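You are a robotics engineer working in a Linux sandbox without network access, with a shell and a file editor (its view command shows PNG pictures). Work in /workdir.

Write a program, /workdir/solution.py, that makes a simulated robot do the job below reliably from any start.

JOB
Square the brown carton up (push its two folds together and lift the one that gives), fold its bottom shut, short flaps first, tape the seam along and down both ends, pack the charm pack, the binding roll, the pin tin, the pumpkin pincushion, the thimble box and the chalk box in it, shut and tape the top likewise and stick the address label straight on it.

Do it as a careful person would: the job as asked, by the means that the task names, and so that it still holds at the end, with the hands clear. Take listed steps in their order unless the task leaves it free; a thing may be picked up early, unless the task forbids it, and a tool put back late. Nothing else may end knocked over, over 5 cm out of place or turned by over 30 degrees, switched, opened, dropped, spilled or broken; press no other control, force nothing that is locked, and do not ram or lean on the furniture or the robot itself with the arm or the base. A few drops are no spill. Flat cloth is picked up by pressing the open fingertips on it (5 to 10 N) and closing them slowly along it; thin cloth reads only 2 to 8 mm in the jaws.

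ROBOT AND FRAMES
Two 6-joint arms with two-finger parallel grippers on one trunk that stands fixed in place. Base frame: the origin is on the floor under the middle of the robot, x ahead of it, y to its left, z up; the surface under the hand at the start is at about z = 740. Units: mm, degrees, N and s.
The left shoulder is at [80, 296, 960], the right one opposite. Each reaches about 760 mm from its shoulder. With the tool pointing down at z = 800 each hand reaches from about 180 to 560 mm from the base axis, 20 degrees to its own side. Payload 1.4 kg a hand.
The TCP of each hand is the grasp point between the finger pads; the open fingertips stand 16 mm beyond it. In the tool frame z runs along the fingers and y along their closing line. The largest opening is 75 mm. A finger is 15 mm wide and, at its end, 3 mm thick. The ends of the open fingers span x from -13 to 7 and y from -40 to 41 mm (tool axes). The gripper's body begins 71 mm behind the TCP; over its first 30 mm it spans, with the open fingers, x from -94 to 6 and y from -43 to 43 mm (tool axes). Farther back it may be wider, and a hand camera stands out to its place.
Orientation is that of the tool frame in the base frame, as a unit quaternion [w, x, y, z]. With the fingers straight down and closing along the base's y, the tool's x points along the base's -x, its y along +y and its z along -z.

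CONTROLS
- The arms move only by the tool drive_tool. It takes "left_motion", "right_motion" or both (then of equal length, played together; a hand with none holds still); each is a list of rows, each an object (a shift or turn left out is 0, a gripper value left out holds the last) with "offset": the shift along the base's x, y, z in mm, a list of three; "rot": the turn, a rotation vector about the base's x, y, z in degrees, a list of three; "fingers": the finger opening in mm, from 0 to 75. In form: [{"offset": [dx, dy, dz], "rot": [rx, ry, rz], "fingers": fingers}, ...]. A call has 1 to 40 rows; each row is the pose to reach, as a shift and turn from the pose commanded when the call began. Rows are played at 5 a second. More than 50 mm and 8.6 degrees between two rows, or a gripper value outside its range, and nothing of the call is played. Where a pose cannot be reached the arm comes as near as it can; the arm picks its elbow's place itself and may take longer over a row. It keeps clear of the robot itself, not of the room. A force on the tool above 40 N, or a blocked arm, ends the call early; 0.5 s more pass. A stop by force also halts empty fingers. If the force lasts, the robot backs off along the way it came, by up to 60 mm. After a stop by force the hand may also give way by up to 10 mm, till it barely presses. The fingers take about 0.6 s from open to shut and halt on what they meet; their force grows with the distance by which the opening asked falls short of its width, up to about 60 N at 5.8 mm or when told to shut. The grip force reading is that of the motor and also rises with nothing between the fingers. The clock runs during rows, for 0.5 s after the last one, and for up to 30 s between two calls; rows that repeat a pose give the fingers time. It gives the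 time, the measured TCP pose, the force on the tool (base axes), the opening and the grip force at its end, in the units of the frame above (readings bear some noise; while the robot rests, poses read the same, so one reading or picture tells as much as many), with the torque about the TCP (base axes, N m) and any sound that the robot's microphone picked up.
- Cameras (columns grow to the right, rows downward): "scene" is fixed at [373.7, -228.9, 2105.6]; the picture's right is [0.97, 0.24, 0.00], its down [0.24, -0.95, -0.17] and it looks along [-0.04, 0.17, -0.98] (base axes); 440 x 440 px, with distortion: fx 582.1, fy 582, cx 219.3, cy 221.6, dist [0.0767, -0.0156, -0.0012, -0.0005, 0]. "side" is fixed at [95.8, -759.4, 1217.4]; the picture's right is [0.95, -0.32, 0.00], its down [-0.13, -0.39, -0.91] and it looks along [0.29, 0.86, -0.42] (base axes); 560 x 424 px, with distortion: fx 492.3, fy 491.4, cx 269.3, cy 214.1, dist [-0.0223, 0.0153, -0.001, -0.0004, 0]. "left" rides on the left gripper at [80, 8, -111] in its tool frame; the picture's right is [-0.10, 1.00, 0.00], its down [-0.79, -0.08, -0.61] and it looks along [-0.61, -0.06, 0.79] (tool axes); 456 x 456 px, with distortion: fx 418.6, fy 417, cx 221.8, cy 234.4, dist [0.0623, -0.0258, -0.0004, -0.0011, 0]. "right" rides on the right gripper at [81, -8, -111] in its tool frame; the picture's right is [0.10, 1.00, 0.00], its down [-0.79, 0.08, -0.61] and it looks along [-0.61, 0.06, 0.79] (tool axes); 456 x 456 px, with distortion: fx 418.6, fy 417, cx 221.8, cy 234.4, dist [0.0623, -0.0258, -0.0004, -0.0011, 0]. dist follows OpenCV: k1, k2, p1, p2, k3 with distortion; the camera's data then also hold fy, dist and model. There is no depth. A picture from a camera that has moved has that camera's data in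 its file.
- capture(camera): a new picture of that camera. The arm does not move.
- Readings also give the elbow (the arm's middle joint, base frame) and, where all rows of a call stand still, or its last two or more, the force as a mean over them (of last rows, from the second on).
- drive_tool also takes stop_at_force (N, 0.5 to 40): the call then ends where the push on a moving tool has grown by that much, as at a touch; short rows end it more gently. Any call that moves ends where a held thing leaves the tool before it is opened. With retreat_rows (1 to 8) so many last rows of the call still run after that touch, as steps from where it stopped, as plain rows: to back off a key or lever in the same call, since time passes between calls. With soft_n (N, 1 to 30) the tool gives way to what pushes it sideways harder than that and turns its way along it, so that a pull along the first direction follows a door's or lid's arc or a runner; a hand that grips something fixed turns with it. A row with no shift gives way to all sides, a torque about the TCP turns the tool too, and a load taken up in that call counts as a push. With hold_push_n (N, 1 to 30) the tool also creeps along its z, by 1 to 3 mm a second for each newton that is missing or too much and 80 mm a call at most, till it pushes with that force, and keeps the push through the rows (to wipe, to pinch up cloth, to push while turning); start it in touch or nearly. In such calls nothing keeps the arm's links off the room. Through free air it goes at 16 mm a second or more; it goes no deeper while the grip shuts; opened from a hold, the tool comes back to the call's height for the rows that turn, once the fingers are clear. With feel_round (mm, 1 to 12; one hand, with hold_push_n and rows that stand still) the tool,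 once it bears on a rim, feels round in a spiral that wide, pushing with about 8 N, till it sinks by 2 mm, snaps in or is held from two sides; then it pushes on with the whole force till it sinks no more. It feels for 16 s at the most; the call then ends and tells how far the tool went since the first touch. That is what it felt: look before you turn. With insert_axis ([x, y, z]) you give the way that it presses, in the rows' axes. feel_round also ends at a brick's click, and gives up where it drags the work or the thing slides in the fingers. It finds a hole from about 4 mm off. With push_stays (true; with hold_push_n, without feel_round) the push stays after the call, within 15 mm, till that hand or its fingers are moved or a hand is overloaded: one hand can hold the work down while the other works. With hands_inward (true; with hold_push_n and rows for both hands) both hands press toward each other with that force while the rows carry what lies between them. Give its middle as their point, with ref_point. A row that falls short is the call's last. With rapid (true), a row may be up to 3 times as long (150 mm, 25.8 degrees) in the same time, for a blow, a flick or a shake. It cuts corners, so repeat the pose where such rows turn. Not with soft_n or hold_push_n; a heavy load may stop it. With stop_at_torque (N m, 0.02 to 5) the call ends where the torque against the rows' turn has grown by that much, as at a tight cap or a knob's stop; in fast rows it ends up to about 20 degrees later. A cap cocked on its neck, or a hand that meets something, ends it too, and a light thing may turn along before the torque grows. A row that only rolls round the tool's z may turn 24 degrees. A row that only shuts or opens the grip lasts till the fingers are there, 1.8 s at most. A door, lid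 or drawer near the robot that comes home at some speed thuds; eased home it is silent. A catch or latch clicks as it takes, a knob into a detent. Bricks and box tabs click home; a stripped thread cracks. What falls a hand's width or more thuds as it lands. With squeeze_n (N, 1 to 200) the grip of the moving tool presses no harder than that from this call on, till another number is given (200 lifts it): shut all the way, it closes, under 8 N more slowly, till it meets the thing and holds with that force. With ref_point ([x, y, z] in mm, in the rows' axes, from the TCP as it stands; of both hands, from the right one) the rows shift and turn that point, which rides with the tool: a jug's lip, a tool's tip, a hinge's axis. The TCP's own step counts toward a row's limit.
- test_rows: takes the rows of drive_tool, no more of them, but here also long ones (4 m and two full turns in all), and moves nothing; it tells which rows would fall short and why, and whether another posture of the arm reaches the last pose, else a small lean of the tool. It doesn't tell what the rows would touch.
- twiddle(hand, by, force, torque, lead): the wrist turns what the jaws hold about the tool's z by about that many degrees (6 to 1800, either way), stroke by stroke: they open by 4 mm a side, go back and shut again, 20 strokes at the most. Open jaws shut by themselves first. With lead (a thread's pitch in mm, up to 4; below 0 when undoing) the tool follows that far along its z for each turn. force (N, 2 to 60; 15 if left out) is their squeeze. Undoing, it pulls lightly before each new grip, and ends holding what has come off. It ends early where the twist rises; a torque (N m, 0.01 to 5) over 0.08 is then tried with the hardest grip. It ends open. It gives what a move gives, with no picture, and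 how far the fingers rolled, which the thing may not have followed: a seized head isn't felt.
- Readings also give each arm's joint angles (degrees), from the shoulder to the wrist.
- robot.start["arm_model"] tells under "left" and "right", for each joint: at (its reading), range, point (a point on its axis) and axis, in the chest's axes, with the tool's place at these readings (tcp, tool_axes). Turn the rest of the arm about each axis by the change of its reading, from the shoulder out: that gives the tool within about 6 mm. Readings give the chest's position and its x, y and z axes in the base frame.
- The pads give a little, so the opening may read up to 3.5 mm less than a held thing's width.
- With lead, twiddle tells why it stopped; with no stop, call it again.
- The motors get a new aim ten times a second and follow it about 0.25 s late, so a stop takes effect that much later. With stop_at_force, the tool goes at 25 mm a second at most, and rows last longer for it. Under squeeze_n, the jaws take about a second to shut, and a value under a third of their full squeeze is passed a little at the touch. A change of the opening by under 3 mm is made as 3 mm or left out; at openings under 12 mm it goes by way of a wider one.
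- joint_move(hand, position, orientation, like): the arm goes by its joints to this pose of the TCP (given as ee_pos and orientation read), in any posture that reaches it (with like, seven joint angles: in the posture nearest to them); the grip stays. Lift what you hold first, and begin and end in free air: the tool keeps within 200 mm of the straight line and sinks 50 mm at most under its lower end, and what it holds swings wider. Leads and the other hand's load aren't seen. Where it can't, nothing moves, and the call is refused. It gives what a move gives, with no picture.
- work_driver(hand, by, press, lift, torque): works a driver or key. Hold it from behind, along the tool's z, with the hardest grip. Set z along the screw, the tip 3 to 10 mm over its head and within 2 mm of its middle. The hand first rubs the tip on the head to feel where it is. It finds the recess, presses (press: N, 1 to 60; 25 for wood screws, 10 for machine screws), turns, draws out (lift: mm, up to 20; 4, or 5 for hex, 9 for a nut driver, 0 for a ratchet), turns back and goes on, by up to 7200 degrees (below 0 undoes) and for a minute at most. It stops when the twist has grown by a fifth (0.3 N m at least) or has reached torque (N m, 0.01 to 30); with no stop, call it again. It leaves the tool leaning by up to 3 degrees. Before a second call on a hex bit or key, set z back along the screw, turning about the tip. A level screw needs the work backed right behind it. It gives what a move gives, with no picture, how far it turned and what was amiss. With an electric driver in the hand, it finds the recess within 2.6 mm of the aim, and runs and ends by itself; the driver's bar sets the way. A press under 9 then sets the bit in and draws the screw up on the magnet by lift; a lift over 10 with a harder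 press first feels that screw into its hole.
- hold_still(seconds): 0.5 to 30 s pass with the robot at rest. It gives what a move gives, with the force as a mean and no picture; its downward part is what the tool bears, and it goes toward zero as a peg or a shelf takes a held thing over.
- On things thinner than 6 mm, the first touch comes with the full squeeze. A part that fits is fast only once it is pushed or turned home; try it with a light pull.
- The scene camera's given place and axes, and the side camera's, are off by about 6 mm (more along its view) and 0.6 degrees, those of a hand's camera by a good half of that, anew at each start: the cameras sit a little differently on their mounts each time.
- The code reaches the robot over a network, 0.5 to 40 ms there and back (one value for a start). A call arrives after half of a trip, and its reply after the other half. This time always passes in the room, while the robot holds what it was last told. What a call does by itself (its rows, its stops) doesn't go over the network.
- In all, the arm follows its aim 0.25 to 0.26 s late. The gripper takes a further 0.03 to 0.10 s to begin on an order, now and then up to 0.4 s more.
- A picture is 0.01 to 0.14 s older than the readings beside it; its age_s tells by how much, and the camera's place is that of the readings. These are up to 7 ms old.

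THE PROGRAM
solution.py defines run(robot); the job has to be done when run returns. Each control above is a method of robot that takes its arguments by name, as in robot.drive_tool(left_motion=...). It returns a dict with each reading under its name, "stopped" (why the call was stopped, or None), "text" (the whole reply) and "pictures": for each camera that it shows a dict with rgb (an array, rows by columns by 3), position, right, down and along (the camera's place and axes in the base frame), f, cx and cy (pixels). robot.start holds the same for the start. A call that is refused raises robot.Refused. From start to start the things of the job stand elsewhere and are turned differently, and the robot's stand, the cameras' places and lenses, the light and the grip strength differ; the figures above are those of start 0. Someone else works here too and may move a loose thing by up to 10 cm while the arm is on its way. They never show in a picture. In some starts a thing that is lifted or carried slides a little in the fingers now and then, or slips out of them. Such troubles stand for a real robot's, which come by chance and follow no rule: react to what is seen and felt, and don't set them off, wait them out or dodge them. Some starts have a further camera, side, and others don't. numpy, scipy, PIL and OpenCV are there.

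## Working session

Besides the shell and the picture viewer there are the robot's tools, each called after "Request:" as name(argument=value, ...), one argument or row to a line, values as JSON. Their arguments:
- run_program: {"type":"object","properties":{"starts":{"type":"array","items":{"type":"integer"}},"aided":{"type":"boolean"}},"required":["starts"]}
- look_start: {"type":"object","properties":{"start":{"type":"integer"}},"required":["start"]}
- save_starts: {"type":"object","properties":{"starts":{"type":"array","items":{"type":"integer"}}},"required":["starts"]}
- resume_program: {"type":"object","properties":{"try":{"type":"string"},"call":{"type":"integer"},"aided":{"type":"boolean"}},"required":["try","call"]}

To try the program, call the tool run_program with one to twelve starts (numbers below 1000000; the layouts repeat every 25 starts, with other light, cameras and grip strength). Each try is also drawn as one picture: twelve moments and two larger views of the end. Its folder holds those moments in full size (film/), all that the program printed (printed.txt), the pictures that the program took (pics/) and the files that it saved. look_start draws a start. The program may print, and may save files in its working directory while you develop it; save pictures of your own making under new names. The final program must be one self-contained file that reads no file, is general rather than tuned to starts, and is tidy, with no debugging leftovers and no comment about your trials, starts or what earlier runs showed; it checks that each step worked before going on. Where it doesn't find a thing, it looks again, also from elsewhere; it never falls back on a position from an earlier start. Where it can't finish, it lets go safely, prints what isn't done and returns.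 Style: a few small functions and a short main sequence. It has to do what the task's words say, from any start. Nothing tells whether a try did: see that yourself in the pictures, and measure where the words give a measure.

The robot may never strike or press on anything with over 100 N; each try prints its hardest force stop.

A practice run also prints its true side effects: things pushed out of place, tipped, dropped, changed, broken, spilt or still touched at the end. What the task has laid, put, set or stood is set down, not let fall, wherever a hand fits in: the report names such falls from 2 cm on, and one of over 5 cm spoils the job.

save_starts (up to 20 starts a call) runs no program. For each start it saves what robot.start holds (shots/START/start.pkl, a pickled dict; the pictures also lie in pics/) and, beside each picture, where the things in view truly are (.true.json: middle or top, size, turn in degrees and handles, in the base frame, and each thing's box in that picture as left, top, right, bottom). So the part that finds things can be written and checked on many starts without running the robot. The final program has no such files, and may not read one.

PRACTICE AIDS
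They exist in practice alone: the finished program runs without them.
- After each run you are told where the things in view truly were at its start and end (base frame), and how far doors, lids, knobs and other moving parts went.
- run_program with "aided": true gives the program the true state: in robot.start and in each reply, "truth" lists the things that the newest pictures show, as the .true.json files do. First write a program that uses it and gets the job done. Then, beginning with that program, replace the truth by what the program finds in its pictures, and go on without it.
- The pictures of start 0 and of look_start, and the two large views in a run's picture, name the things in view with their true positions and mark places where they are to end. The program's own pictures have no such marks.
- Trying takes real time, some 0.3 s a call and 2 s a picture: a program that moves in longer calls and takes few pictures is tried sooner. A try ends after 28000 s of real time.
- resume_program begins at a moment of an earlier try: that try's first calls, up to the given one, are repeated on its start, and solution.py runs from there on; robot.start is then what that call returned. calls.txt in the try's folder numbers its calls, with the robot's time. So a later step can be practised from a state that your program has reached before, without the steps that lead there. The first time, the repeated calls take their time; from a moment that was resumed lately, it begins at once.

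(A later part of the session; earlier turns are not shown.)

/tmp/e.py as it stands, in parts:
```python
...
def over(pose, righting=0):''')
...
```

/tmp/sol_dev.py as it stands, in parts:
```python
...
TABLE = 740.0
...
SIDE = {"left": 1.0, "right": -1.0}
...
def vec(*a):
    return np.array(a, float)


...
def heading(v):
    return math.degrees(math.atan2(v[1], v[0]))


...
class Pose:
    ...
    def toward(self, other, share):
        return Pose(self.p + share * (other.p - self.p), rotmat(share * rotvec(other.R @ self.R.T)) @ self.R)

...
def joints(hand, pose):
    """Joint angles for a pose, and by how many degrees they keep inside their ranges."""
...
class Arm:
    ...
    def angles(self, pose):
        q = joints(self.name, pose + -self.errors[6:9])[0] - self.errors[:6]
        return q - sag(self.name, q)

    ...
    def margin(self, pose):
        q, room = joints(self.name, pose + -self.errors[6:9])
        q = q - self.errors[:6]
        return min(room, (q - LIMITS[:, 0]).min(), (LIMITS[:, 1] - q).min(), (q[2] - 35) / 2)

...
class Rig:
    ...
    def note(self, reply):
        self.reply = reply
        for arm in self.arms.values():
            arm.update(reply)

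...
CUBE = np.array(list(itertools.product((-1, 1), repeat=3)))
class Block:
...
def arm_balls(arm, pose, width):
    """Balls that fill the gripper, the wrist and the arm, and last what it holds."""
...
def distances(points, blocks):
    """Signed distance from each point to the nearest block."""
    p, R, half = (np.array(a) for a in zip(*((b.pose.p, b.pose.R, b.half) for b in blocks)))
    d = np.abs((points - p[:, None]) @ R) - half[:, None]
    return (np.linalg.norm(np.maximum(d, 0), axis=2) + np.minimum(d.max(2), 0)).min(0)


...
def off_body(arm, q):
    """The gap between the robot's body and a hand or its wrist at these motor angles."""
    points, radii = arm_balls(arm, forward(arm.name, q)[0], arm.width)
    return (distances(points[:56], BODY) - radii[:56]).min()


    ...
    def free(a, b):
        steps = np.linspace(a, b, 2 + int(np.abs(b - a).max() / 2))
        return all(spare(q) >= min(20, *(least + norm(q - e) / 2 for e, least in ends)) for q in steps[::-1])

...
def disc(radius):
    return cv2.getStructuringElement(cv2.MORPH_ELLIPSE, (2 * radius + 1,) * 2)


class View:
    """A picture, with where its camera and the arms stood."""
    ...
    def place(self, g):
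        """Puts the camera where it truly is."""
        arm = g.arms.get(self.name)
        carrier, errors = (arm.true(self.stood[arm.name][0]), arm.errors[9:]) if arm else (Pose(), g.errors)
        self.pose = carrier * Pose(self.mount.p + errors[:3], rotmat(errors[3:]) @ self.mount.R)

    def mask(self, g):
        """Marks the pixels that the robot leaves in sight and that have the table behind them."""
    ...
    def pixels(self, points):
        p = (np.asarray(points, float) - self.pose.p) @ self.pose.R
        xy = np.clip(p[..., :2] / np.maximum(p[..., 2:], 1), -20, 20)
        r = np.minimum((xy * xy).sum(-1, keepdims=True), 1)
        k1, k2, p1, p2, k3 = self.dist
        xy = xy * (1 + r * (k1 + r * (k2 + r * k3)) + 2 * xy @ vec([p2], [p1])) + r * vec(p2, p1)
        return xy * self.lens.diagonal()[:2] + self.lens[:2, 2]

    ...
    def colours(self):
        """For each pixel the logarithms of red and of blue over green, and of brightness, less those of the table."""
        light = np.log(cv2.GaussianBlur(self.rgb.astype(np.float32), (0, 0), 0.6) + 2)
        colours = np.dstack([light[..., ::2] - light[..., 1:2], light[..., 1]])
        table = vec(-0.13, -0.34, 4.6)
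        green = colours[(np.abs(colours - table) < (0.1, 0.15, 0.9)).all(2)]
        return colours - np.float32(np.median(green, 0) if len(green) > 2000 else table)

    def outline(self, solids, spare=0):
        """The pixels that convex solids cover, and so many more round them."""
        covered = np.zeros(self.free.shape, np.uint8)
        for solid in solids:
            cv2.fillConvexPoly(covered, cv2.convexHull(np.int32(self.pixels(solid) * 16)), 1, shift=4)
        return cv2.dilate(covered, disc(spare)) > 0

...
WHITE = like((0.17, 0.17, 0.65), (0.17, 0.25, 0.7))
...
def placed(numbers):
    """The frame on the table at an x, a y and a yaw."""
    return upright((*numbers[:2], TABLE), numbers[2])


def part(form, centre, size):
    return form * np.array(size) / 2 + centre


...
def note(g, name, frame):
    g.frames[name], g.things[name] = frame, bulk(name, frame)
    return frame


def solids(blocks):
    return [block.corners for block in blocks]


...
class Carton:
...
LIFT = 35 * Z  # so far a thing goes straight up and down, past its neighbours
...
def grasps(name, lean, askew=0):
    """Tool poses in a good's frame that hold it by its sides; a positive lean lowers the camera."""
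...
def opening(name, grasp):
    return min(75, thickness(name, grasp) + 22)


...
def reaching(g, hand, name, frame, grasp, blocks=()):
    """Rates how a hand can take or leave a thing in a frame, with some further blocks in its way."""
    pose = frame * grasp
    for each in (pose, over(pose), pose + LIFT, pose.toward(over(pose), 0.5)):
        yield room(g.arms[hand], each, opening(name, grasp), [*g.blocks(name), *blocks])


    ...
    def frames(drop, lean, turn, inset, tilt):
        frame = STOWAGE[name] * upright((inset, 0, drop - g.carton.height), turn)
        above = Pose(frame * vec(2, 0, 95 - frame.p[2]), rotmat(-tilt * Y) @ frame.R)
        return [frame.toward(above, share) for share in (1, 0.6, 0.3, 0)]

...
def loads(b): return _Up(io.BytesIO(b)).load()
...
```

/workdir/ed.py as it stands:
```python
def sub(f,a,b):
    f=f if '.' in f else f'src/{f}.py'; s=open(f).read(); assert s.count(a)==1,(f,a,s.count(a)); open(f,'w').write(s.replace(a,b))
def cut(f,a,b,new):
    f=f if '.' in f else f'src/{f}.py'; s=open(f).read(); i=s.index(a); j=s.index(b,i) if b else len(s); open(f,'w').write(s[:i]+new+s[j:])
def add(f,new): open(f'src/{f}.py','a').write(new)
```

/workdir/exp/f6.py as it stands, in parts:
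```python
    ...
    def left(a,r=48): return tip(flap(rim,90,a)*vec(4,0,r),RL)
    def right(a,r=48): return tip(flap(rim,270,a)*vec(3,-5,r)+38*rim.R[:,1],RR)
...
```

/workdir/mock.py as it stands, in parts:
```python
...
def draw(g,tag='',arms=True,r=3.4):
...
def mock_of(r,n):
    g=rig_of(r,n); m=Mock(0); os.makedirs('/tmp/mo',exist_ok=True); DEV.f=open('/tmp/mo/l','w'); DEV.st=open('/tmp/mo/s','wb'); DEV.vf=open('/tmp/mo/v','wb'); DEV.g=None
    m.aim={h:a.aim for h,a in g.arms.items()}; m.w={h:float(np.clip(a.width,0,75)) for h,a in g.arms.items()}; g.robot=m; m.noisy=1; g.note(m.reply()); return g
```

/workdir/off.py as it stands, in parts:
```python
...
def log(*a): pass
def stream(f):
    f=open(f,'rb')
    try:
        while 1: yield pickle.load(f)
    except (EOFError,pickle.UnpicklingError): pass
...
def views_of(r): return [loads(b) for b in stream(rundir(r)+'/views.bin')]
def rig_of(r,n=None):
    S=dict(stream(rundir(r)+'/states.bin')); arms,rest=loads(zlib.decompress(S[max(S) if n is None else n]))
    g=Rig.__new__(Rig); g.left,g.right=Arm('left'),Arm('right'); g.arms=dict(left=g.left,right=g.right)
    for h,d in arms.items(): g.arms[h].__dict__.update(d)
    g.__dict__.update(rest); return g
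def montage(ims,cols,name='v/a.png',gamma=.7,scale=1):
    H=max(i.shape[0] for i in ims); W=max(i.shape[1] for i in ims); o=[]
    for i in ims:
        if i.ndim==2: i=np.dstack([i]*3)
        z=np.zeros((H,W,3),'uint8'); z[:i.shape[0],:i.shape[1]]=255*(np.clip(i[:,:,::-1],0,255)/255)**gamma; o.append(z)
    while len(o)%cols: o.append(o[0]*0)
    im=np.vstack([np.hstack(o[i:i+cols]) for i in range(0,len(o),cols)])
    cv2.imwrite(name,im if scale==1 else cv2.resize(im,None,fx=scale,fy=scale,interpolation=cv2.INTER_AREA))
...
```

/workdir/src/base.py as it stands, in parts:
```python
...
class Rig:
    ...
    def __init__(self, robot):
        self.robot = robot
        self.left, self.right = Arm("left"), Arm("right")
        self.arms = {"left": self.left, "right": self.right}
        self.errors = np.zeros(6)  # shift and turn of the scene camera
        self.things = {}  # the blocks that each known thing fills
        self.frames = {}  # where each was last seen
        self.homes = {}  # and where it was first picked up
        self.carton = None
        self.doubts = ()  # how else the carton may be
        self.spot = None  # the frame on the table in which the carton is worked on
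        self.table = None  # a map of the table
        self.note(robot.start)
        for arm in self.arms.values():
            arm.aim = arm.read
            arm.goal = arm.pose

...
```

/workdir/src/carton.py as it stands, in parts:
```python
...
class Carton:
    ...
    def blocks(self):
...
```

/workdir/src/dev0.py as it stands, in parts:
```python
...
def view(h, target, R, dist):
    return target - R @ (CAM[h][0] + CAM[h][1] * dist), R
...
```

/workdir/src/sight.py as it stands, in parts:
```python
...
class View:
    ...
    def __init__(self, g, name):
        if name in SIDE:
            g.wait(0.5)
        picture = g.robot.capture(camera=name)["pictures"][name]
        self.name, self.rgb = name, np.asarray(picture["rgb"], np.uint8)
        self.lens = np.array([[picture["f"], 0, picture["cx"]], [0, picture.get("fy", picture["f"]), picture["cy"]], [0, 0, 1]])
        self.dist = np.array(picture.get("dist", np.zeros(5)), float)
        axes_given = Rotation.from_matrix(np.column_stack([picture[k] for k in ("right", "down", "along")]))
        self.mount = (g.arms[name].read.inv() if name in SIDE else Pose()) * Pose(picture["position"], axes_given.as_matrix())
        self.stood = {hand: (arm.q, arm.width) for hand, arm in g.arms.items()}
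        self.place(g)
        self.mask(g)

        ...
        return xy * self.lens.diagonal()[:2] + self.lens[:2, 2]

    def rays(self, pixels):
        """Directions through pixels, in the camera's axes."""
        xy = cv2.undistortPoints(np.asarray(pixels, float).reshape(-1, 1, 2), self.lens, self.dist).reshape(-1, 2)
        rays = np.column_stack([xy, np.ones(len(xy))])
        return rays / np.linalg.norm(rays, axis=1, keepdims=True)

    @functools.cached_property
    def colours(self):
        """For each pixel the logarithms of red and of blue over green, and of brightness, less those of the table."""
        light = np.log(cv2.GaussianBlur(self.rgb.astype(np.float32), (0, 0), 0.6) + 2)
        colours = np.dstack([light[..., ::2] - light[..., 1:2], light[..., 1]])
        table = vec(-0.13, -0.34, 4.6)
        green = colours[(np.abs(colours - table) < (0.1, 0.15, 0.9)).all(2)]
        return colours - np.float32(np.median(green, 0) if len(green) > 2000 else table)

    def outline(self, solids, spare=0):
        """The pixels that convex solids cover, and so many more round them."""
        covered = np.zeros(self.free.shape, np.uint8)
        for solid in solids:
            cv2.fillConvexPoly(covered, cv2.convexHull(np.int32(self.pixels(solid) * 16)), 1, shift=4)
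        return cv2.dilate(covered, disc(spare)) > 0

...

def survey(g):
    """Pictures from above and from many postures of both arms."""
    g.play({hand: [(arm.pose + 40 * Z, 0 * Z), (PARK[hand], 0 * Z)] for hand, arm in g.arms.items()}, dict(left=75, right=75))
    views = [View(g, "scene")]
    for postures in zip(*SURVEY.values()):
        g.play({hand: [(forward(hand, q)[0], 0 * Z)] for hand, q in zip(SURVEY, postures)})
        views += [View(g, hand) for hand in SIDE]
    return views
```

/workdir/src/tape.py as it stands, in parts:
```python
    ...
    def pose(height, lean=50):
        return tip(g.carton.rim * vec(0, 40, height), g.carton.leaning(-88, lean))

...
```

```bash
cd /workdir; sed -n '/STEP.*stand_up/,/STEP 416/p' runs/104_start189/log.txt | cut -c1-190 | sed 's/\. / /g'
```

```text
STEP 285 stand_up
stand r 50 10 -1 3.9
#289 gripped carton[401 22 832] y-77 t49 BW=90 LW=89 RW=89
#300 track [444 -177 861.] yaw 33 err [-1.1 -5.4 0 ] -0.8 skew -14 flaps [0 0 0 0.] ['0.59', '0.04'] carton[378 -197 861] y-56 t90 BW=103 LW=76 RW=76
STEP 300 fold_short_flap 1
#307 bent carton[373 -200 861] y-61 t89 BW=99 FB=-7 LB=50 LT=-1 LW=80
#310 opened carton[372 -224 861] y-62 t90 BW=96 FB=-2 LB=44 LW=83
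#316 crease 85 14 
#317 crease 100 14 
#323 crease 112 14 
#330 crease 125 14 carton[371 -225 877] y-61 t92 BW=98 LB=33 LW=81
#340 track [445 -234 861.] yaw 26 err [-3 -6 0.] -0.7 skew -8 flaps [0 72 0 0.] ['0.56', '0.51'] carton[380 -251 861] y-63 t90 FB=-1 LB=23 RW=81
STEP 340 fold_short_flap 3
bring back 41.8 7.7 left 2 -82.0 40.0
#356 track [445 -198 861.] yaw 33 err [-2.3 -4.7 0 ] -0.4 skew -8 flaps [0 72 0 0.] ['0.51'] carton[383 -225 861] y-57 t90 BW=97 LW=82 RW=82
#363 bent carton[387 -219 861] y-59 t90 BB=-3 BW=95 RB=50 RW=84
#366 opened carton[384 -216 861] y-59 t90 BB=-1 BW=94 RB=48 RW=85
#371 crease 85 0 
#374 crease 100 4 
#375 crease 112 4 
#377 crease 125 4 carton[391 -219 861] y-58 t90 BW=90 RB=131 RW=89
#386 track [451 -187 861.] yaw 32 err [-2 -4.3 0 ] -1.4 skew -0 flaps [0 72 0 72.] ['0.51', '0.44'] carton[393 -221 861] y-57 t90 LW=89 RB=79
STEP 386 fold_long_flap 0
#393 bridge 1 RB=85
#399 half carton[372 -239 857] y-56 t86 BB=4 BW=92 LB=24 LT=-3 LW=87 RB=87
TROUBLE the long flap jams on the short ones 
#416 track [431 -210 861.] yaw 35 err [-1.6 -4.3 0 ] -1.0 skew -2 flaps [20 72 0 72.] ['0.48'] carton[372 -245 861] y-54 t90 LB=23 LT=-1 RB=80 RW=87
STEP 416 fold_long_flap 0
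```

```bash
cd /workdir && sed -n '/STEP 552/,/STEP 634/p' runs/104_start195/log.txt | cut -c1-150 | sed 's/\. / /g' | head -24; echo; sed -n '/STEP 299/,/STEP 426/p' runs/104_start196/log.txt | cut -c1-190 | sed 's/\. / /g'; echo; grep -E "chalk|squaring|^label" runs/104_start197/log.txt | cut -c1-120
```

```text
STEP 552 pack pin tin
stow pin t 0 0 0 3 0 6.6
shift pin t l [316 -12.] 12.0
pin tin [448.8 110 0 ] 0.21 0.14
pin tin [449.3 111.8 0 ] 0.65 0.35
shift pin t l [316 -12.] 12.0
#564 took pin tin carton[507 -170 792] y-58 t90 FT=-1
pin tin [449.1 111.4 0 ] 0.64 0.36
shift pin t l [316 -12.] 12.0
pin tin [411 116.3 0 ] 0.04 0.01
pin tin [449.1 111.6 0 ] 0.64 0.35
shift pin t l [316 -12.] 12.0
#582 took pin tin 
pin tin [449.2 111.6 0 ] 0.64 0.35
shift pin t l [316 -12.] 12.0
pin tin [415 112.6 0 ] 0.06 -0.00
pin tin [449.1 111.8 0 ] 0.64 0.36
shift pin t l [316 -12.] 12.0
#601 took pin tin 
pin tin [459 96.1 0 ] 0.68 0.39
shift pin t l [316 -12.] 12.0
pin tin [439.4 93.9 0 ] 0.12 0.06
pin tin [459.1 96 0 ] 0.68 0.39
shift pin t l [316 -12.] 12.0

STEP 299 tape
gun [445.1 -544.4 32 ] 0.47 0.40
#308 took gun 
#313 track [445 -201 861.] yaw 28 err [-4.9 -5.7 0 ] -0.7 skew -1 flaps [46 72 50 72.] ['0.52'] 
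#316 seam 1 
#321 seam 6 
#324 seam 8 
#326 seam 8 
#331 seam held carton[387 -229 861] y-61 t90 BB=90 FB=90 LB=90 RB=90
roll (-122, -42, 42) [-2 1 -0.] [1 -1 -5.]
 #334 drive_tool None ['heard: rip, rip']
roll (-116, -11, 42) [-3 4 -4.] [-1 -4 -5.]
roll (-116, -11, 42) [-2 4 1.] [-2 -5 -6.]
#336 wall carton[386 -229 861] y-61 t90
roll (-90, 17, 5) [-1 -0 -1.] [-0 -0 -6.]
 #338 drive_tool None ['heard: rip']
roll (-58, 13, 5) [-2 4 -3.] [-0 -1 3.]
#339 mid 
 #344 drive_tool None ['heard: rip, rip, rip, rip, rip']
 #345 drive_tool None ['heard: rip']
roll (50, 14, -54) [-5 -6 -5.] [-3 -1 2.]
roll (50, 14, -54) [-3 -3 -5.] [0 -1 4.]
aside [-2.9 -7.8 -5.6] 2.1
 #352 drive_tool None ['heard: rip, rip']
roll (92, 14, -54) [-5 -8 -4.] [-0 -1 3.]
roll (92, 14, -54) [-2 -4 -5.] [-0 -2 2.]
#354 end 
roll (122, 10, -54) [0 -3 2.] [-2 -3 -5.]
roll (123, -10, -54) [3 -1 5.] [0 -1 -2.]
roll (123, -10, -54) [0 1 1.] [1 -0 -3.]
 #358 drive_tool None ['heard: rip, rip']
roll (115, -43, -54) [1 -3 8.] [0 7 -2.]
 #359 drive_tool None ['heard: rip']
roll (115, -43, -54) [-8 -17 -1.] [-1 5 -4.]
roll (115, -43, -54) [-9 -28 -4.] [-1 4 -4.]
TROUBLE the roller has left its way 
 #367 drive_tool None ['heard: snap']
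#380 track [493 -196 861.] yaw 51 err [-6 -6.7 0 ] -0.2 skew -1 flaps [90 90 90 90.] ['0.63', '0.58'] carton[454 -245 861] y-39 t90
STEP 380 tape
gun [444.2 -548.3 31.2] 0.46 0.39
#389 took gun 
#394 track [493 -196 861.] yaw 51 err [-5.9 -6.6 0 ] -0.2 skew -1 flaps [90 90 90 90.] ['0.61'] 
#396 seam 0 
#398 seam 0 
#400 seam 0 
#403 seam 1 
#408 seam held 
TROUBLE the right hand cannot get to [711 -392 1013.] 
#426 track [492 -199 861.] yaw 51 err [-4.6 -7.3 0 ] 0.2 skew -1 flaps [90 90 90 90.] ['0.66', '0.59'] carton[452 -247 861] y-39 t90
STEP 426 tape

label [649.6 47.1 -1. ] 0.85 0.75
chalk box [586.9 9.1 85.2] 0.67 0.64
label [649.7 47. -0.7] 0.85 0.77
chalk box [587.1 8.7 85. ] 0.67 0.63
squaring [0. 0.] 0.0 0 12.0
shift chalk l [532. 84.] -1.0
chalk box [588.2 8.8 85. ] 0.66 0.60
shift chalk l [532. 84.] -2.1
#87 took chalk box carton[488 -194 742] y-89 t0 BW=178 LW=2 RW=2
chalk box [596.1 9. 78. ] 0.60 0.64
squaring [0. 0.] 0.0 0 12.0
STEP 625 pack chalk box
stow chalk 0 -3 0 3 15 6.0
TROUBLE there is no room to move the chalk box 
STEP 637 pack chalk box
stow chalk 0 0 0 3 15 6.0
TROUBLE there is no room to move the chalk box 
STEP 653 pack chalk box
stow chalk 0 -9 0 3 0 6.0
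TROUBLE there is no room to move the chalk box 
```

```bash
cd /workdir && cat st px | head -40; cat > /tmp/a.py <<'E'
exec(open('/workdir/off.py').read())
for n in range(559,567):
    g=rig_of('104_195',n); a=g.left; fr=g.frames['pin tin']
    print(n,np.round(a.goal.p),np.round(a.pose.p-a.goal.p),'z',np.round(a.goal.R[:,2],2)*10,'y',np.round(a.goal.R[:,1],2)*10,'w%.0f'%a.width,None if fr is None else np.round(fr.p),np.round(a.force))
g=rig_of('104_195',560); print({k:np.round(v.p[:2]) for k,v in g.frames.items() if v})
print(np.round(g.left.errors,1),np.round(g.right.errors,1),g.errors)
E
python3 /tmp/a.py; sed -n '2,21p' runs/104_start195/log.txt | cut -c1-60; grep -h "crease 125" runs/09[5-9]_*/log.txt runs/10*_*/log.txt | awk '{print $4}' | sort -n | uniq -c | tr '\n' ';'; grep -h "crease 112" runs/09[8-9]_*/log.txt runs/10*_*/log.txt | awk '{print $4}' | sort -n | uniq -c | tr '\n' ';'; ./px 0 0 456 456 0.7 4 104_195:556-572
```

```text
#!/usr/bin/env python3
# st RUN from to [step]: working points, lags, pushes and forces in the rim frame
exec(open('/workdir/off.py').read())
a=sys.argv
for n in range(int(a[2]),int(a[3])+1,int((a+[1])[4])):
    g=rig_of(a[1],n); r=g.carton.rim
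    print(n,' | '.join(re.sub(r'\[ ','[',re.sub(' +',' ','%s e%s P%s F%s w%d'%(*[np.round(v).astype(int) for v in(r.inv()*(m.pose*m.point),-m.lag@r.R,m.push@r.R,m.force@r.R)],m.width))) for m in g.arms.values() if not m.idle))
#!/usr/bin/env python3
# px x y w h scale cols RUN_START:N,N-M[@cam],... ... : pictures by call number -> v/a.png
import sys,glob,os,cv2,numpy as np
os.chdir('/workdir'); x,y,w,h=map(int,sys.argv[1:5]); s=float(sys.argv[5]); c=int(sys.argv[6]); o=[]; cv2.imwrite('v/a.png',np.zeros((8,8,3),'uint8'))
for a in sys.argv[7:]:
    r,ns=a.split(':'); R='runs/'+r.replace('_','_start')
    F=sorted(glob.glob(R+'/pics/*.png'),key=lambda f:int(os.path.basename(f).split('_')[0]))
    C=[int(l.split()[0]) for l in open(R+'/calls.txt') if 'capture' in l]; F=list(zip(C[::-1],F[::-1]))[::-1]
    for n in ns.split(','):
        cam='side'
        if '@' in n: n,cam=n.split('@')
        lo,hi=(map(int,n.split('-')) if '-' in n else (int(n),int(n)))
        for k,f in F:
            if lo<=k<=hi and cam in f:
                i=cv2.imread(f); i=i[y:y+h,x:x+w] if cam=='side' else cv2.resize(i,(w,h),interpolation=cv2.INTER_AREA)
                i=cv2.resize(i,None,fx=s,fy=s,interpolation=cv2.INTER_CUBIC if s>1 else cv2.INTER_AREA); i=(255*(i/255)**.7).astype('uint8')
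                cv2.putText(i,'%s #%d'%(r[4:],k),(3,12),0,.4,(0,255,255)); o.append(i)
while len(o)%c:o.append(o[0]*0)
cv2.imwrite('v/a.png',np.vstack([np.hstack(o[i:i+c]) for i in range(0,len(o),c)]))
559 [339. 198. 951.] [ 1. -0. -3.] z [ 0.4 -5.7 -8.2] y [-4.   7.4 -5.4] w74 None [ 1. -1.  0.]
560 [339. 198. 951.] [ 1. -0. -3.] z [ 0.4 -5.7 -8.2] y [-4.   7.4 -5.4] w74 None [ 1. -1.  0.]
561 [339. 198. 951.] [ 1. -0. -3.] z [ 0.4 -5.7 -8.2] y [-4.   7.4 -5.4] w74 [449. 112. 740.] [ 1. -1.  0.]
562 [459. 120. 840.] [ 1. -0.  1.] z [-1.3 -1.1 -9.8] y [-6.4  7.7  0. ] w74 [449. 112. 740.] [-5.  3.  0.]
563 [451. 113. 791.] [2. 0. 3.] z [-1.3 -1.1 -9.8] y [-6.4  7.7  0. ] w74 [449. 112. 740.] [-1.  1. -0.]
564 [445. 110. 770.] [ 6.  1. 10.] z [-1.3 -1.1 -9.8] y [-6.4  7.7  0. ] w74 [449. 112. 740.] [2. 0. 5.]
565 [445. 110. 770.] [ 5.  1. 10.] z [-1.3 -1.1 -9.8] y [-6.4  7.7  0. ] w74 [449. 112. 740.] [-3.  1.  4.]
566 [445. 110. 770.] [ 5.  1. 10.] z [-1.3 -1.1 -9.8] y [-6.4  7.7  0. ] w74 [449. 112. 740.] [1. 1. 4.]
{'carton': array([ 388., -157.]), 'gun': array([ 393., -446.]), 'label': array([697., 245.]), 'pumpkin pincushion': array([415., 260.]), 'chalk box': array([498., 223.]), 'binding roll': array([ 399., -217.]), 'charm pack': array([ 395., -140.])}
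[ 0.4 -0.5  0.6  3.2  0.5  0.2  4.4  5.5  1.   1.2  0.1 -2.7 -0.   0.3 -0. ] [ 0.1  0.2 -0.3  1.2 -0.1  1.3 -2.3  3.7  3.   0.5 -0.1 -3.4  0.2  0.4  0. ] [-0.3 -1.5 -3.2  0.1  0.1  0.3]
carton [385.5 -141.7 -0.1] 0.83 0.28
gun [422.3 -408.3 11.1] 0.56 0.37
label [568.3 160.3 0.2] 0.65 0.27
pumpkin pincushion [415.3 261.2 0. ] 0.52 0.35
chalk box [498.7 225.7 7.9] 0.41 0.37
thimble box [582.4 261.7 42.3] 0.36 0.13
binding roll [245.3 249.1 0. ] 0.42 0.14
charm pack [657.3 -71.3 3.1] 0.10 0.06
pin tin [449.1 114. 0. ] 0.35 0.22
bare [364. 88. 740.] 0.01
bare [320. 88. 740.] 0.00
carton [385.1 -141.1 0. ] 0.84 0.42
gun [422.3 -408. 10.1] 0.57 0.37
label [696.7 244.9 47.4] 0.56 0.19
pumpkin pincushion [415.3 260.1 0. ] 0.64 0.44
chalk box [497.6 222.6 6.6] 0.36 0.19
thimble box [583.4 256.5 51.5] 0.51 0.14
binding roll [247. 247.5 0. ] 0.53 0.26
charm pack [281.9 156.5 4.9] 0.47 0.04
pin tin [466.9 126.1 0. ] 0.34 0.03
      4 0;     18 1;     24 2;     31 3;     46 4;     23 5;     11 6;      2 7;      5 8;      1 9;      1 11;      2 13;    122 14;      3 0;     13 1;     16 2;     24 3;     35 4;     11 5;     51 6;     12 7;      6 8;      2 9;      1 14;Traceback (most recent call last):
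  File "/workdir/./px", line 19, in <module>
    cv2.imwrite('v/a.png',np.vstack([np.hstack(o[i:i+c]) for i in range(0,len(o),c)]))
                          ~~~~~~~~~^^^^^^^^^^^^^^^^^^^^^^^^^^^^^^^^^^^^^^^^^^^^^^^^^^
    return _nx.concatenate(arrs, 0, dtype=dtype, casting=casting)
           ~~~~~~~~~~~~~~~^^^^^^^^^^^^^^^^^^^^^^^^^^^^^^^^^^^^^^^
ValueError: need at least one array to concatenate
```

View /workdir/v/a.png

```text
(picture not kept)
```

```bash
cd /workdir && cat > /tmp/a.py <<'E'
exec(open('/workdir/off.py').read())
V=views_of('104_195')[:17]; g=rig_of('104_195',76)
for v in V: v.place(g); v.mask(g)
ims=[]
for v in V:
    t=np.zeros(1)
    P=v.pixels(vec(568,160,815))
    if (P>0).all() and (P<440).all() and v.free[int(P[1]),int(P[0])]:
        a=v.rgb.copy()
        for n in ('label','pin tin','chalk box','thimble box','pumpkin pincushion'):
            for b in g.things[n]: cv2.polylines(a,[cv2.convexHull(np.int32(v.pixels(b.corners)))],1,(255,255,0),1)
        w=np.uint8(127+127*WHITE(v.colours)); ims+=[cv2.resize(a,(300,300)),cv2.resize(w,(300,300))]
print(len(ims)); montage(ims[:12],4)
E
python3 /tmp/a.py; grep -n "^STEP" runs/104_start195/log.txt | head -3
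```

```text
1:STEP 0 get_ready
22:STEP 71 open_flat
39:STEP 125 square_upTraceback (most recent call last):
  File "/tmp/a.py", line 11, in <module>
    for b in g.things[n]: cv2.polylines(a,[cv2.convexHull(np.int32(v.pixels(b.corners)))],1,(255,255,0),1)
             ~~~~~~~~^^^
KeyError: 'thimble box'
```

View /workdir/v/a.png

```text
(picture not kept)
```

```bash
cd /workdir && sed -i "s/for b in g.things\[n\]:/for b in g.things.get(n,()):/; s/rig_of('104_195',76)/rig_of('104_195',71)/" /tmp/a.py && python3 /tmp/a.py
```

```text
12
```

View /workdir/v/a.png

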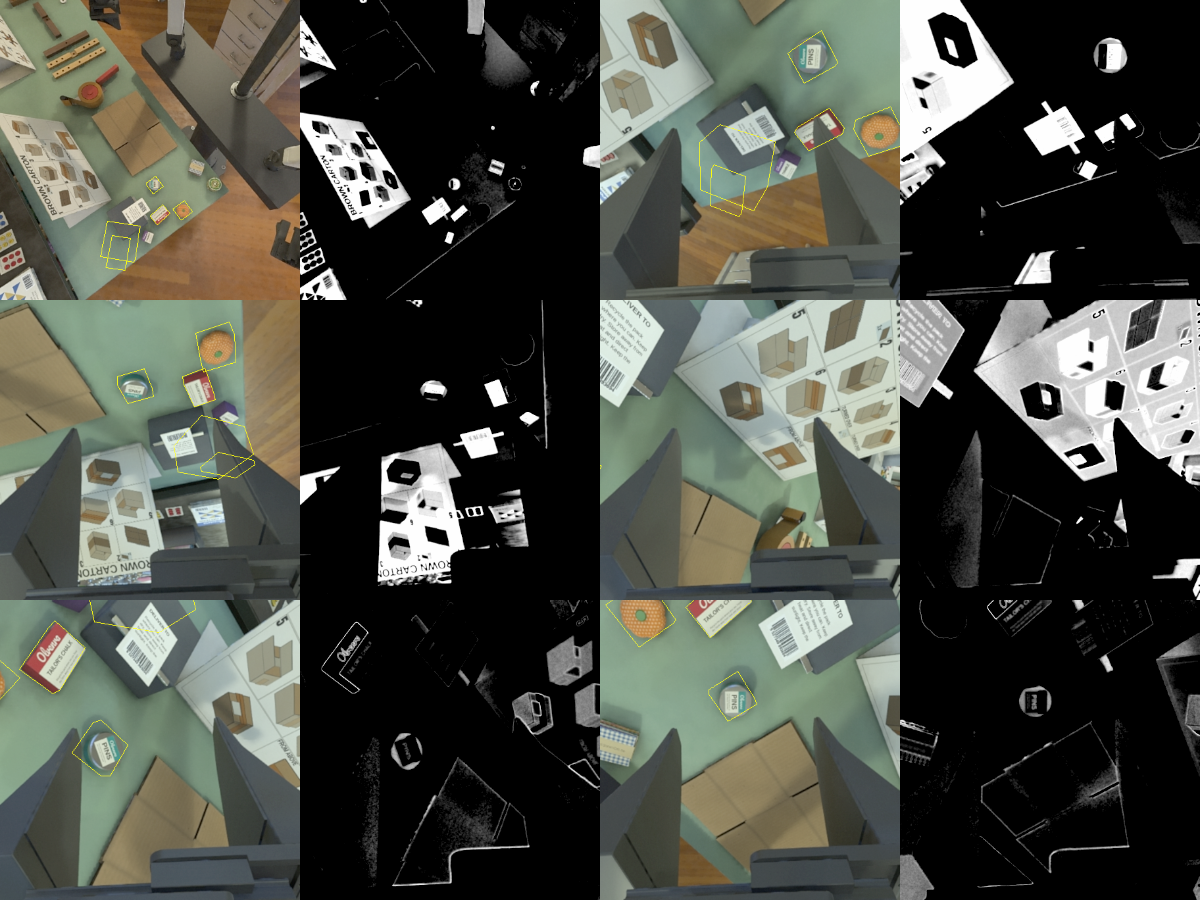

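```bash
cd /workdir && cat > /tmp/a.py <<'E'
exec(open('/workdir/off.py').read())
np.set_printoptions(precision=2)
V=views_of('104_195')[:17]; g=rig_of('104_195',71)
note(g,'label',placed((568,160,0)))
def raw(v):
    light = np.log(cv2.GaussianBlur(v.rgb.astype(np.float32), (0, 0), 0.6) + 2)
    return np.dstack([light[..., ::2] - light[..., 1:2], light[..., 1]])
for v in V:
    v.place(g); v.mask(g); c=raw(v); used=(c-v.colours)[0,0]
    bare=v.free&~v.outline(solids(g.blocks()),5); lab=v.outline([placed((568,160,0))*part(CUBE,(0,0,75),(70,40,.4))])&v.free
    n=(np.abs(c-vec(-.13,-.34,4.6))<(.1,.15,.9)).all(2).sum()
    print(v.name,n,'used',used,'table',np.median(c[bare],0) if bare.sum()>500 else '', bare.sum(),'label',np.median(v.colours[lab],0) if lab.sum()>50 else '')
E
python3 /tmp/a.py
```

```text
scene 39387 used [-0.12 -0.33  4.72] table [-0.12 -0.33  4.74] 20048 label [0.17 0.2  0.56]
left 7572 used [-0.12 -0.21  4.02] table [-0.27 -0.23  4.78] 40549 label 
right 62654 used [-0.13 -0.29  4.75] table [-0.13 -0.29  4.83] 41334 label 
left 6937 used [-0.19 -0.27  4.39] table [-0.27 -0.22  4.75] 38343 label 
right 36759 used [-0.11 -0.34  4.5 ] table [-0.12 -0.32  4.51] 24055 label 
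left 3524 used [-0.2  -0.24  4.58] table [-0.27 -0.23  4.86] 49516 label [0.11 0.19 0.66]
right 45879 used [-0.11 -0.36  4.86] table [-0.12 -0.36  4.88] 29427 label 
left 2259 used [-0.2  -0.24  4.48] table [-0.27 -0.22  4.69] 44260 label [0.11 0.21 0.73]
right 46538 used [-0.12 -0.3   4.68] table [-0.13 -0.3   4.77] 33789 label 
left 2506 used [-0.17 -0.24  4.57] table [-0.27 -0.23  4.9 ] 35999 label [0.08 0.19 0.78]
right 60735 used [-0.12 -0.37  4.75] table [-0.12 -0.37  4.76] 37151 label 
left 7783 used [-0.16 -0.25  4.27] table [-0.25 -0.24  4.7 ] 26138 label [0.07 0.19 1.16]
right 55391 used [-0.12 -0.36  4.78] table [-0.12 -0.36  4.81] 30452 label 
left 6583 used [-0.06 -0.21  3.83] table [-0.26 -0.23  4.77] 44405 label [-0.03  0.15  1.54]
right 34303 used [-0.13 -0.29  4.63] table [-0.13 -0.29  4.66] 24213 label 
left 11144 used [-0.08 -0.23  3.86] table [-0.26 -0.22  4.87] 52022 label [-0.01  0.17  1.53]
right 39742 used [-0.12 -0.36  4.68] table [-0.12 -0.36  4.71] 27665 label 
```

```bash
cd /workdir && python3 - <<'E'
from ed import *
sub('sight','''        self.name, self.rgb = name, np.asarray(picture["rgb"], np.uint8)
''','''        self.name, self.rgb, self.greens = name, np.asarray(picture["rgb"], np.uint8), g.greens
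''')
cut('sight','''    @functools.cached_property
    def colours''','''    def outline''','''    def tints(self):
        """For each pixel the logarithms of red and of blue over green, and of brightness."""
        light = np.log(cv2.GaussianBlur(self.rgb.astype(np.float32), (0, 0), 0.6) + 2)
        return np.dstack([light[..., ::2] - light[..., 1:2], light[..., 1]])

    @functools.cached_property
    def colours(self):
        """The tints less those of the table."""
        tints, table = self.tints(), self.greens[self.name]
        green = tints[(np.abs(tints - table) < (0.06, 0.12, 0.7)).all(2)]
        return tints - np.float32(np.median(green, 0) if len(green) > 2000 else table)

''')
sub('sight','''def survey(g):''','''def table_green(views):
    """The tints of the table in one camera's pictures: the greenest that are common there."""
    tints = np.vstack([view.tints()[view.free] for view in views])
    tints = tints[tints[:, 2] > 3.5]
    counts, reds, blues = np.histogram2d(tints[:, 0], tints[:, 1], 60, ((-0.5, 0.1), (-0.9, 0.3)))
    counts = cv2.GaussianBlur(counts, (0, 0), 1.5)
    peaks = np.argwhere((counts == cv2.dilate(counts, disc(2))) & (counts > 0.2 * counts.max()))
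    peak = min((vec(reds[i], blues[j]) for i, j in peaks), key=sum)
    return np.median(tints[(np.abs(tints[:, :2] - peak) < (0.05, 0.1)).all(1)], 0)


def survey(g):''')
sub('sight','''        views += [View(g, hand) for hand in SIDE]
    return views''','''        views += [View(g, hand) for hand in SIDE]
    for name in ("scene", *SIDE):
        g.greens[name] = table_green([view for view in views if view.name == name])
    return views''')
sub('base','''        self.things = {}  #''','''        self.greens = {}  # the table's tints in each camera
        self.things = {}  #''')
E
cat > /tmp/a.py <<'E'
exec(open('/workdir/off.py').read())
np.set_printoptions(precision=2)
import itertools
R=[]
for d in sorted(glob.glob('runs/09[89]_*/')+glob.glob('runs/10*_*/')):
    d=d[:-1]
    try: V=[loads(b) for b in itertools.islice(stream(d+'/views.bin'),17)]
    except Exception: continue
    if len(V)<17 or V[0].n>6: continue
    n=int([l for l in open(d+'/log.txt') if l.startswith('STEP')][1].split()[1]); g=rig_of(d,n)
    for name in('scene','left','right'):
        W=[v for v in V if v.name==name]; est=table_green(W); T=[]
        for v in W:
            v.place(g); v.mask(g); bare=v.free&~v.outline(solids(g.blocks()),5)
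            if bare.sum()>3000: T.append(np.median(v.tints()[bare],0))
        t=np.median(T,0); R.append((*t,*(est-t),*np.abs(T-t).max(0)))
        if (np.abs(est-t)>(.02,.05,.25)).any() or abs(t[0]+.13)>.09 or abs(t[1]+.34)>.14: print(d[5:],name,t,est-t)
R=np.array(R); print(len(R),R.mean(0),R.std(0),R.min(0),R.max(0),sep='\n')
E
python3 /tmp/a.py
```

```text
099_start170 right [-0.03 -0.41  4.56] [ 0.   -0.01 -0.03]
104_start195 left [-0.27 -0.23  4.77] [ 0.   -0.    0.01]
144
[-0.13 -0.33  4.66  0.   -0.   -0.02  0.01  0.02  0.1 ]
[0.04 0.04 0.1  0.   0.01 0.02 0.01 0.02 0.09]
[-0.27 -0.42  4.41 -0.   -0.03 -0.09  0.    0.    0.  ]
[-0.03 -0.22  4.91  0.01  0.01  0.02  0.04  0.09  0.36]
```

```bash
cd /workdir && for a in 85 100; do grep -h "crease $a " runs/09[8-9]_*/log.txt runs/10*_*/log.txt | awk '{print $4}' | sort -n | uniq -c | tr -s ' ' | tr '\n' ';'; echo; done; grep -h -A3 "^stand " runs/09[8-9]_*/log.txt runs/10*_*/log.txt | grep -o "skew -\?[0-9]*" | awk '{print $2}' | sort -n | uniq -c | tr -s ' '| tr '\n' ';'; echo; sed -n '/STEP 72/,/STEP 285/p' runs/104_start189/log.txt | grep -vE "^(shift|charm|bind|chalk|pin|pump)" | cut -c1-140 | sed 's/\. / /g' | tail -22; cat > /tmp/a.py <<'E'
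exec(open('/workdir/mock.py').read())
ims=[]
for n in (287,289,290,291):
    g=rig_of('104_189',n); ims.append(draw(g,n,r=2.6)[40:260,20:320]); print(n,np.round(g.right.pose.p),np.round(g.right.lag),np.round(g.right.force))
V=[v for v in views_of('104_189') if v.name=='scene' and 270<v.n<302]
montage(ims+[cv2.resize(v.rgb,(300,300)) for v in V[-2:]],3,gamma=.8)
E
python3 /tmp/a.py; ls runs/104_start189/pics | grep -c side
```

```text
 10 0; 13 1; 13 2; 5 3; 14 4; 6 5; 55 6; 23 7; 12 8; 20 9; 1 11; 2 14;
 9 0; 17 1; 17 2; 18 3; 28 4; 7 5; 53 6; 15 7; 7 8; 2 9; 1 14;
 1 -14; 1 -6; 13 -4; 11 -3; 14 -2; 17 -1; 8 -0; 15 0; 6 1; 2 2;
drag 15.0
still [-1.2 0.6 -0.6] 0.76
#219 dragged [-1 2 -6.] [-2 1 -3.] carton[361 -6 742] y-77 t0
carton [370.1 -72.2 12.1] 0.82 0.55
squaring [0 0.] 0.0 0 8.4
still [-1.1 -0.4 -0.3] 0.75
#240 fold 0 -3 carton[358 1 742] y-78 t0
#241 fold 0 -2 
#242 fold 12 -3 
#243 fold 45 -6 
#244 fold 90 1 
#245 fold 50 0 
#250 track [367 -57 785.] yaw 12 err [-3 -3.1 -0.5] 0.1 skew -53 flaps [0 0 0 0.] ['0.66', '0.62'] carton[358 3 742] y-78 t0 LW=35
STEP 250 square_up
#256 astride carton[360 2 743] y-77 t1 BW=75 LW=104 RW=104
#261 over carton[362 18 742] y-77 t0 BW=45 RW=135
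#269 track [354 10 814.] yaw 12 err [-2.3 -3.9 0.1] -0.7 skew 3 flaps [0 0 0 0.] ['0.69'] carton[357 11 742] y-77 t0 BW=88 LW=92 RW=92
STEP 269 turn_gun
rest [0 0.] 40.0 13.6
gun [428.4 -474.9 11.9] 0.60 0.38
#279 took gun 
STEP 285 stand_up
287 [ 436.   25. 1010.] [ 2.  1. -0.] [-2. -0. -1.]
289 [ 436.   25. 1009.] [2. 0. 1.] [-0. -1.  0.]
290 [ 440. -197. 1005.] [ 0. -1. -0.] [ 1. -0.  2.]
291 [ 440. -197. 1005.] [ 0. -0. -0.] [ 0.  1. -0.]
28
```

View /workdir/v/a.png

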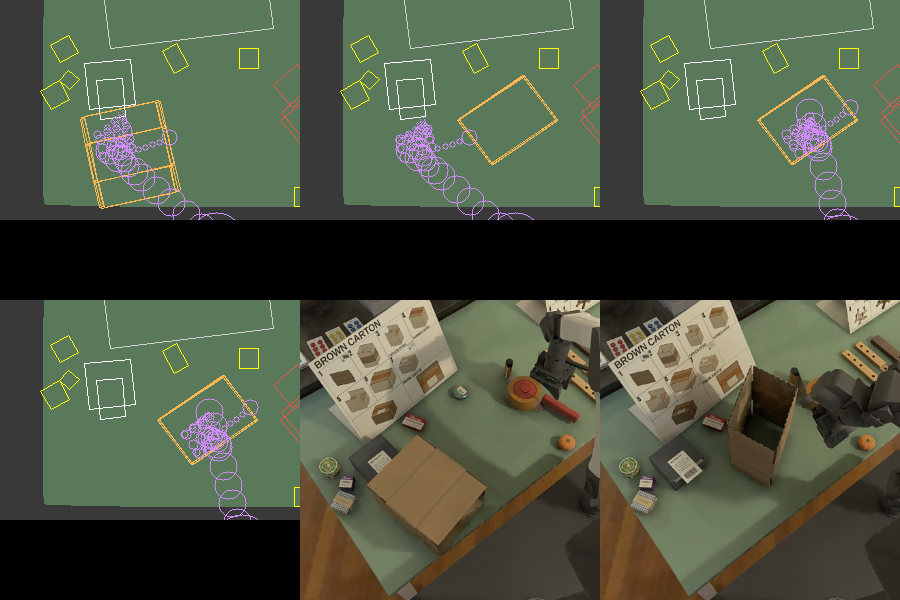

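```bash
cd /workdir && cat > /tmp/a.py <<'E'
exec(open('/workdir/mock.py').read())
def terms(hand,name,pose,w):
    arm=g.arms[hand]; q,m=joints(hand,pose)
    pts,r=arm_balls(arm,pose,w)
    o={'margin':arm.margin(pose),'table':(pts[10:,2]-r[10:]).min()+8-TABLE,'body':off_body(arm,arm.angles(pose))}
    for n,bs in g.things.items():
        for i,b in enumerate(bs):
            if n!=name: o[n[:5]+str(i)]=(distances(pts,[b])-r).min()
    k=min(o,key=o.get); return k,round(float(o[k]),1)
for n in (80,86,87,88,89): 
    g=rig_of('104_197',n); a=g.left; print(n,np.round(a.goal.p),np.round(-a.lag),np.round(a.goal.R[:,2]*10),np.round(a.goal.R[:,1]*10),round(a.width))
for n in (76,626):
  g=mock_of('104_197',n); name='chalk box'; fr=g.frames[name]; print(fr.p,heading(fr.R[:,0]),g.frames['label'].p)
  for off in (0,-16,16):
    for hand in SIDE:
        R=[]
        for (askew,tilt),lean in itertools.product(((0,0),(-12,0),(12,0),(0,-12),(0,12),(-24,0),(24,0),(0,-24),(0,24)),range(-30,61,10)):
            for i,gr in enumerate(grasps(name,lean,askew,tilt)):
                gr=gr+off*X
                if g.arms[hand].margin(fr*gr)>0 and (off==0 or i%2==0): R.append((min(reaching(g,hand,name,fr,gr)),askew,tilt,lean,i,gr))
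        R.sort(key=lambda x:-x[0])
        for r,a,t,l,i,gr in R[:2]:
            p=fr*gr
            print(' ',off,hand,round(r,1),a,t,l,i,min([terms(hand,name,e,opening(name,gr)) for e in (p,over(p),p+LIFT,p.toward(over(p),.5))],key=lambda t:t[1]),end=' |')
        print()
V=[v for v in views_of('104_197') if 78<v.n<100 and v.name!='scene']
montage([cv2.resize(v.rgb,(340,340)) for v in V[:3]],3)
E
python3 /tmp/a.py; sed -n '22,34p' runs/104_start197/log.txt | cut -c1-100
```

```text
80 [ 398. -116.  914.] [ 1. -0.  0.] [ 5. -2. -8.] [ 8. -2.  6.] 75
86 [563.   6. 785.] [-1. -3.  2.] [ 6.  1. -8.] [-1. 10.  0.] 75
87 [581.  11. 764.] [ 3. -5. 12.] [ 6.  1. -8.] [-1. 10.  0.] 75
88 [581.  11. 764.] [ 3. -5. 12.] [ 6.  1. -8.] [-1. 10.  0.] 75
89 [581.  11. 764.] [ 3. -5. 12.] [ 6.  1. -8.] [-1. 10.  0.] 75
[587.1   8.7 740. ] 85.03205985055084 [649.7  47.  740. ]
  0 left 9.0 24 0 40 3 ('label1', 9.0) |  0 left 3.3 24 0 50 3 ('charm0', 3.3) |
  0 right 9.0 24 0 40 3 ('label1', 9.0) |  0 right 3.3 24 0 50 3 ('charm0', 3.3) |
  -16 left 3.6 0 24 10 2 ('label1', 3.6) |  -16 left 1.1 0 24 0 2 ('margin', 1.1) |
  -16 right 4.3 0 -24 40 0 ('label0', 4.3) |  -16 right 2.8 0 -12 40 0 ('label0', 2.8) |
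  16 left -8.2 0 -12 0 0 ('label1', -8.2) |  16 left -9.9 0 24 10 2 ('label1', -9.9) |
  16 right -6.7 -24 0 50 0 ('carto0', -6.7) |  16 right -7.1 -12 0 50 0 ('label1', -7.1) |
[596.1   9.  740. ] 78.00470109561643 [649.7  47.  740. ]
  0 left 4.4 24 0 50 3 ('label1', 4.4) |  0 left -4.4 12 0 50 3 ('label1', -4.4) |
  0 right 4.4 24 0 50 3 ('label1', 4.4) |  0 right -4.4 12 0 50 3 ('label1', -4.4) |
  -16 left -2.5 0 24 0 2 ('label0', -2.5) |  -16 left -2.7 0 24 10 2 ('label0', -2.7) |
  -16 right -4.9 0 -12 40 0 ('carto1', -4.9) |  -16 right -5.6 0 -12 30 0 ('label0', -5.6) |
  16 left -8.7 0 24 -10 2 ('label1', -8.7) |  16 left -9.0 0 24 20 2 ('label0', -9.0) |
  16 right -8.3 0 -24 40 0 ('label0', -8.3) |  16 right -9.7 0 -12 50 0 ('label0', -9.7) |
STEP 72 open_flat
carton [484.9 -269.6 1.6] 0.83 0.42
squaring [0. 0.] 0.0 0 12.0
shift chalk l [532. 84.] -1.0
chalk box [588.2 8.8 85. ] 0.66 0.60
shift chalk l [532. 84.] -2.1
#87 took chalk box carton[488 -194 742] y-89 t0 BW=178 LW=2 RW=2
chalk box [596.1 9. 78. ] 0.60 0.64
shift thimb r [532. 84.] 6.0
thimble box [665.9 -83.8 36.5] 0.65 0.62
shift thimb r [532. 84.] 6.0
#104 took thimble box 
carton [484.9 -269.9 1.7] 0.84 0.44
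```

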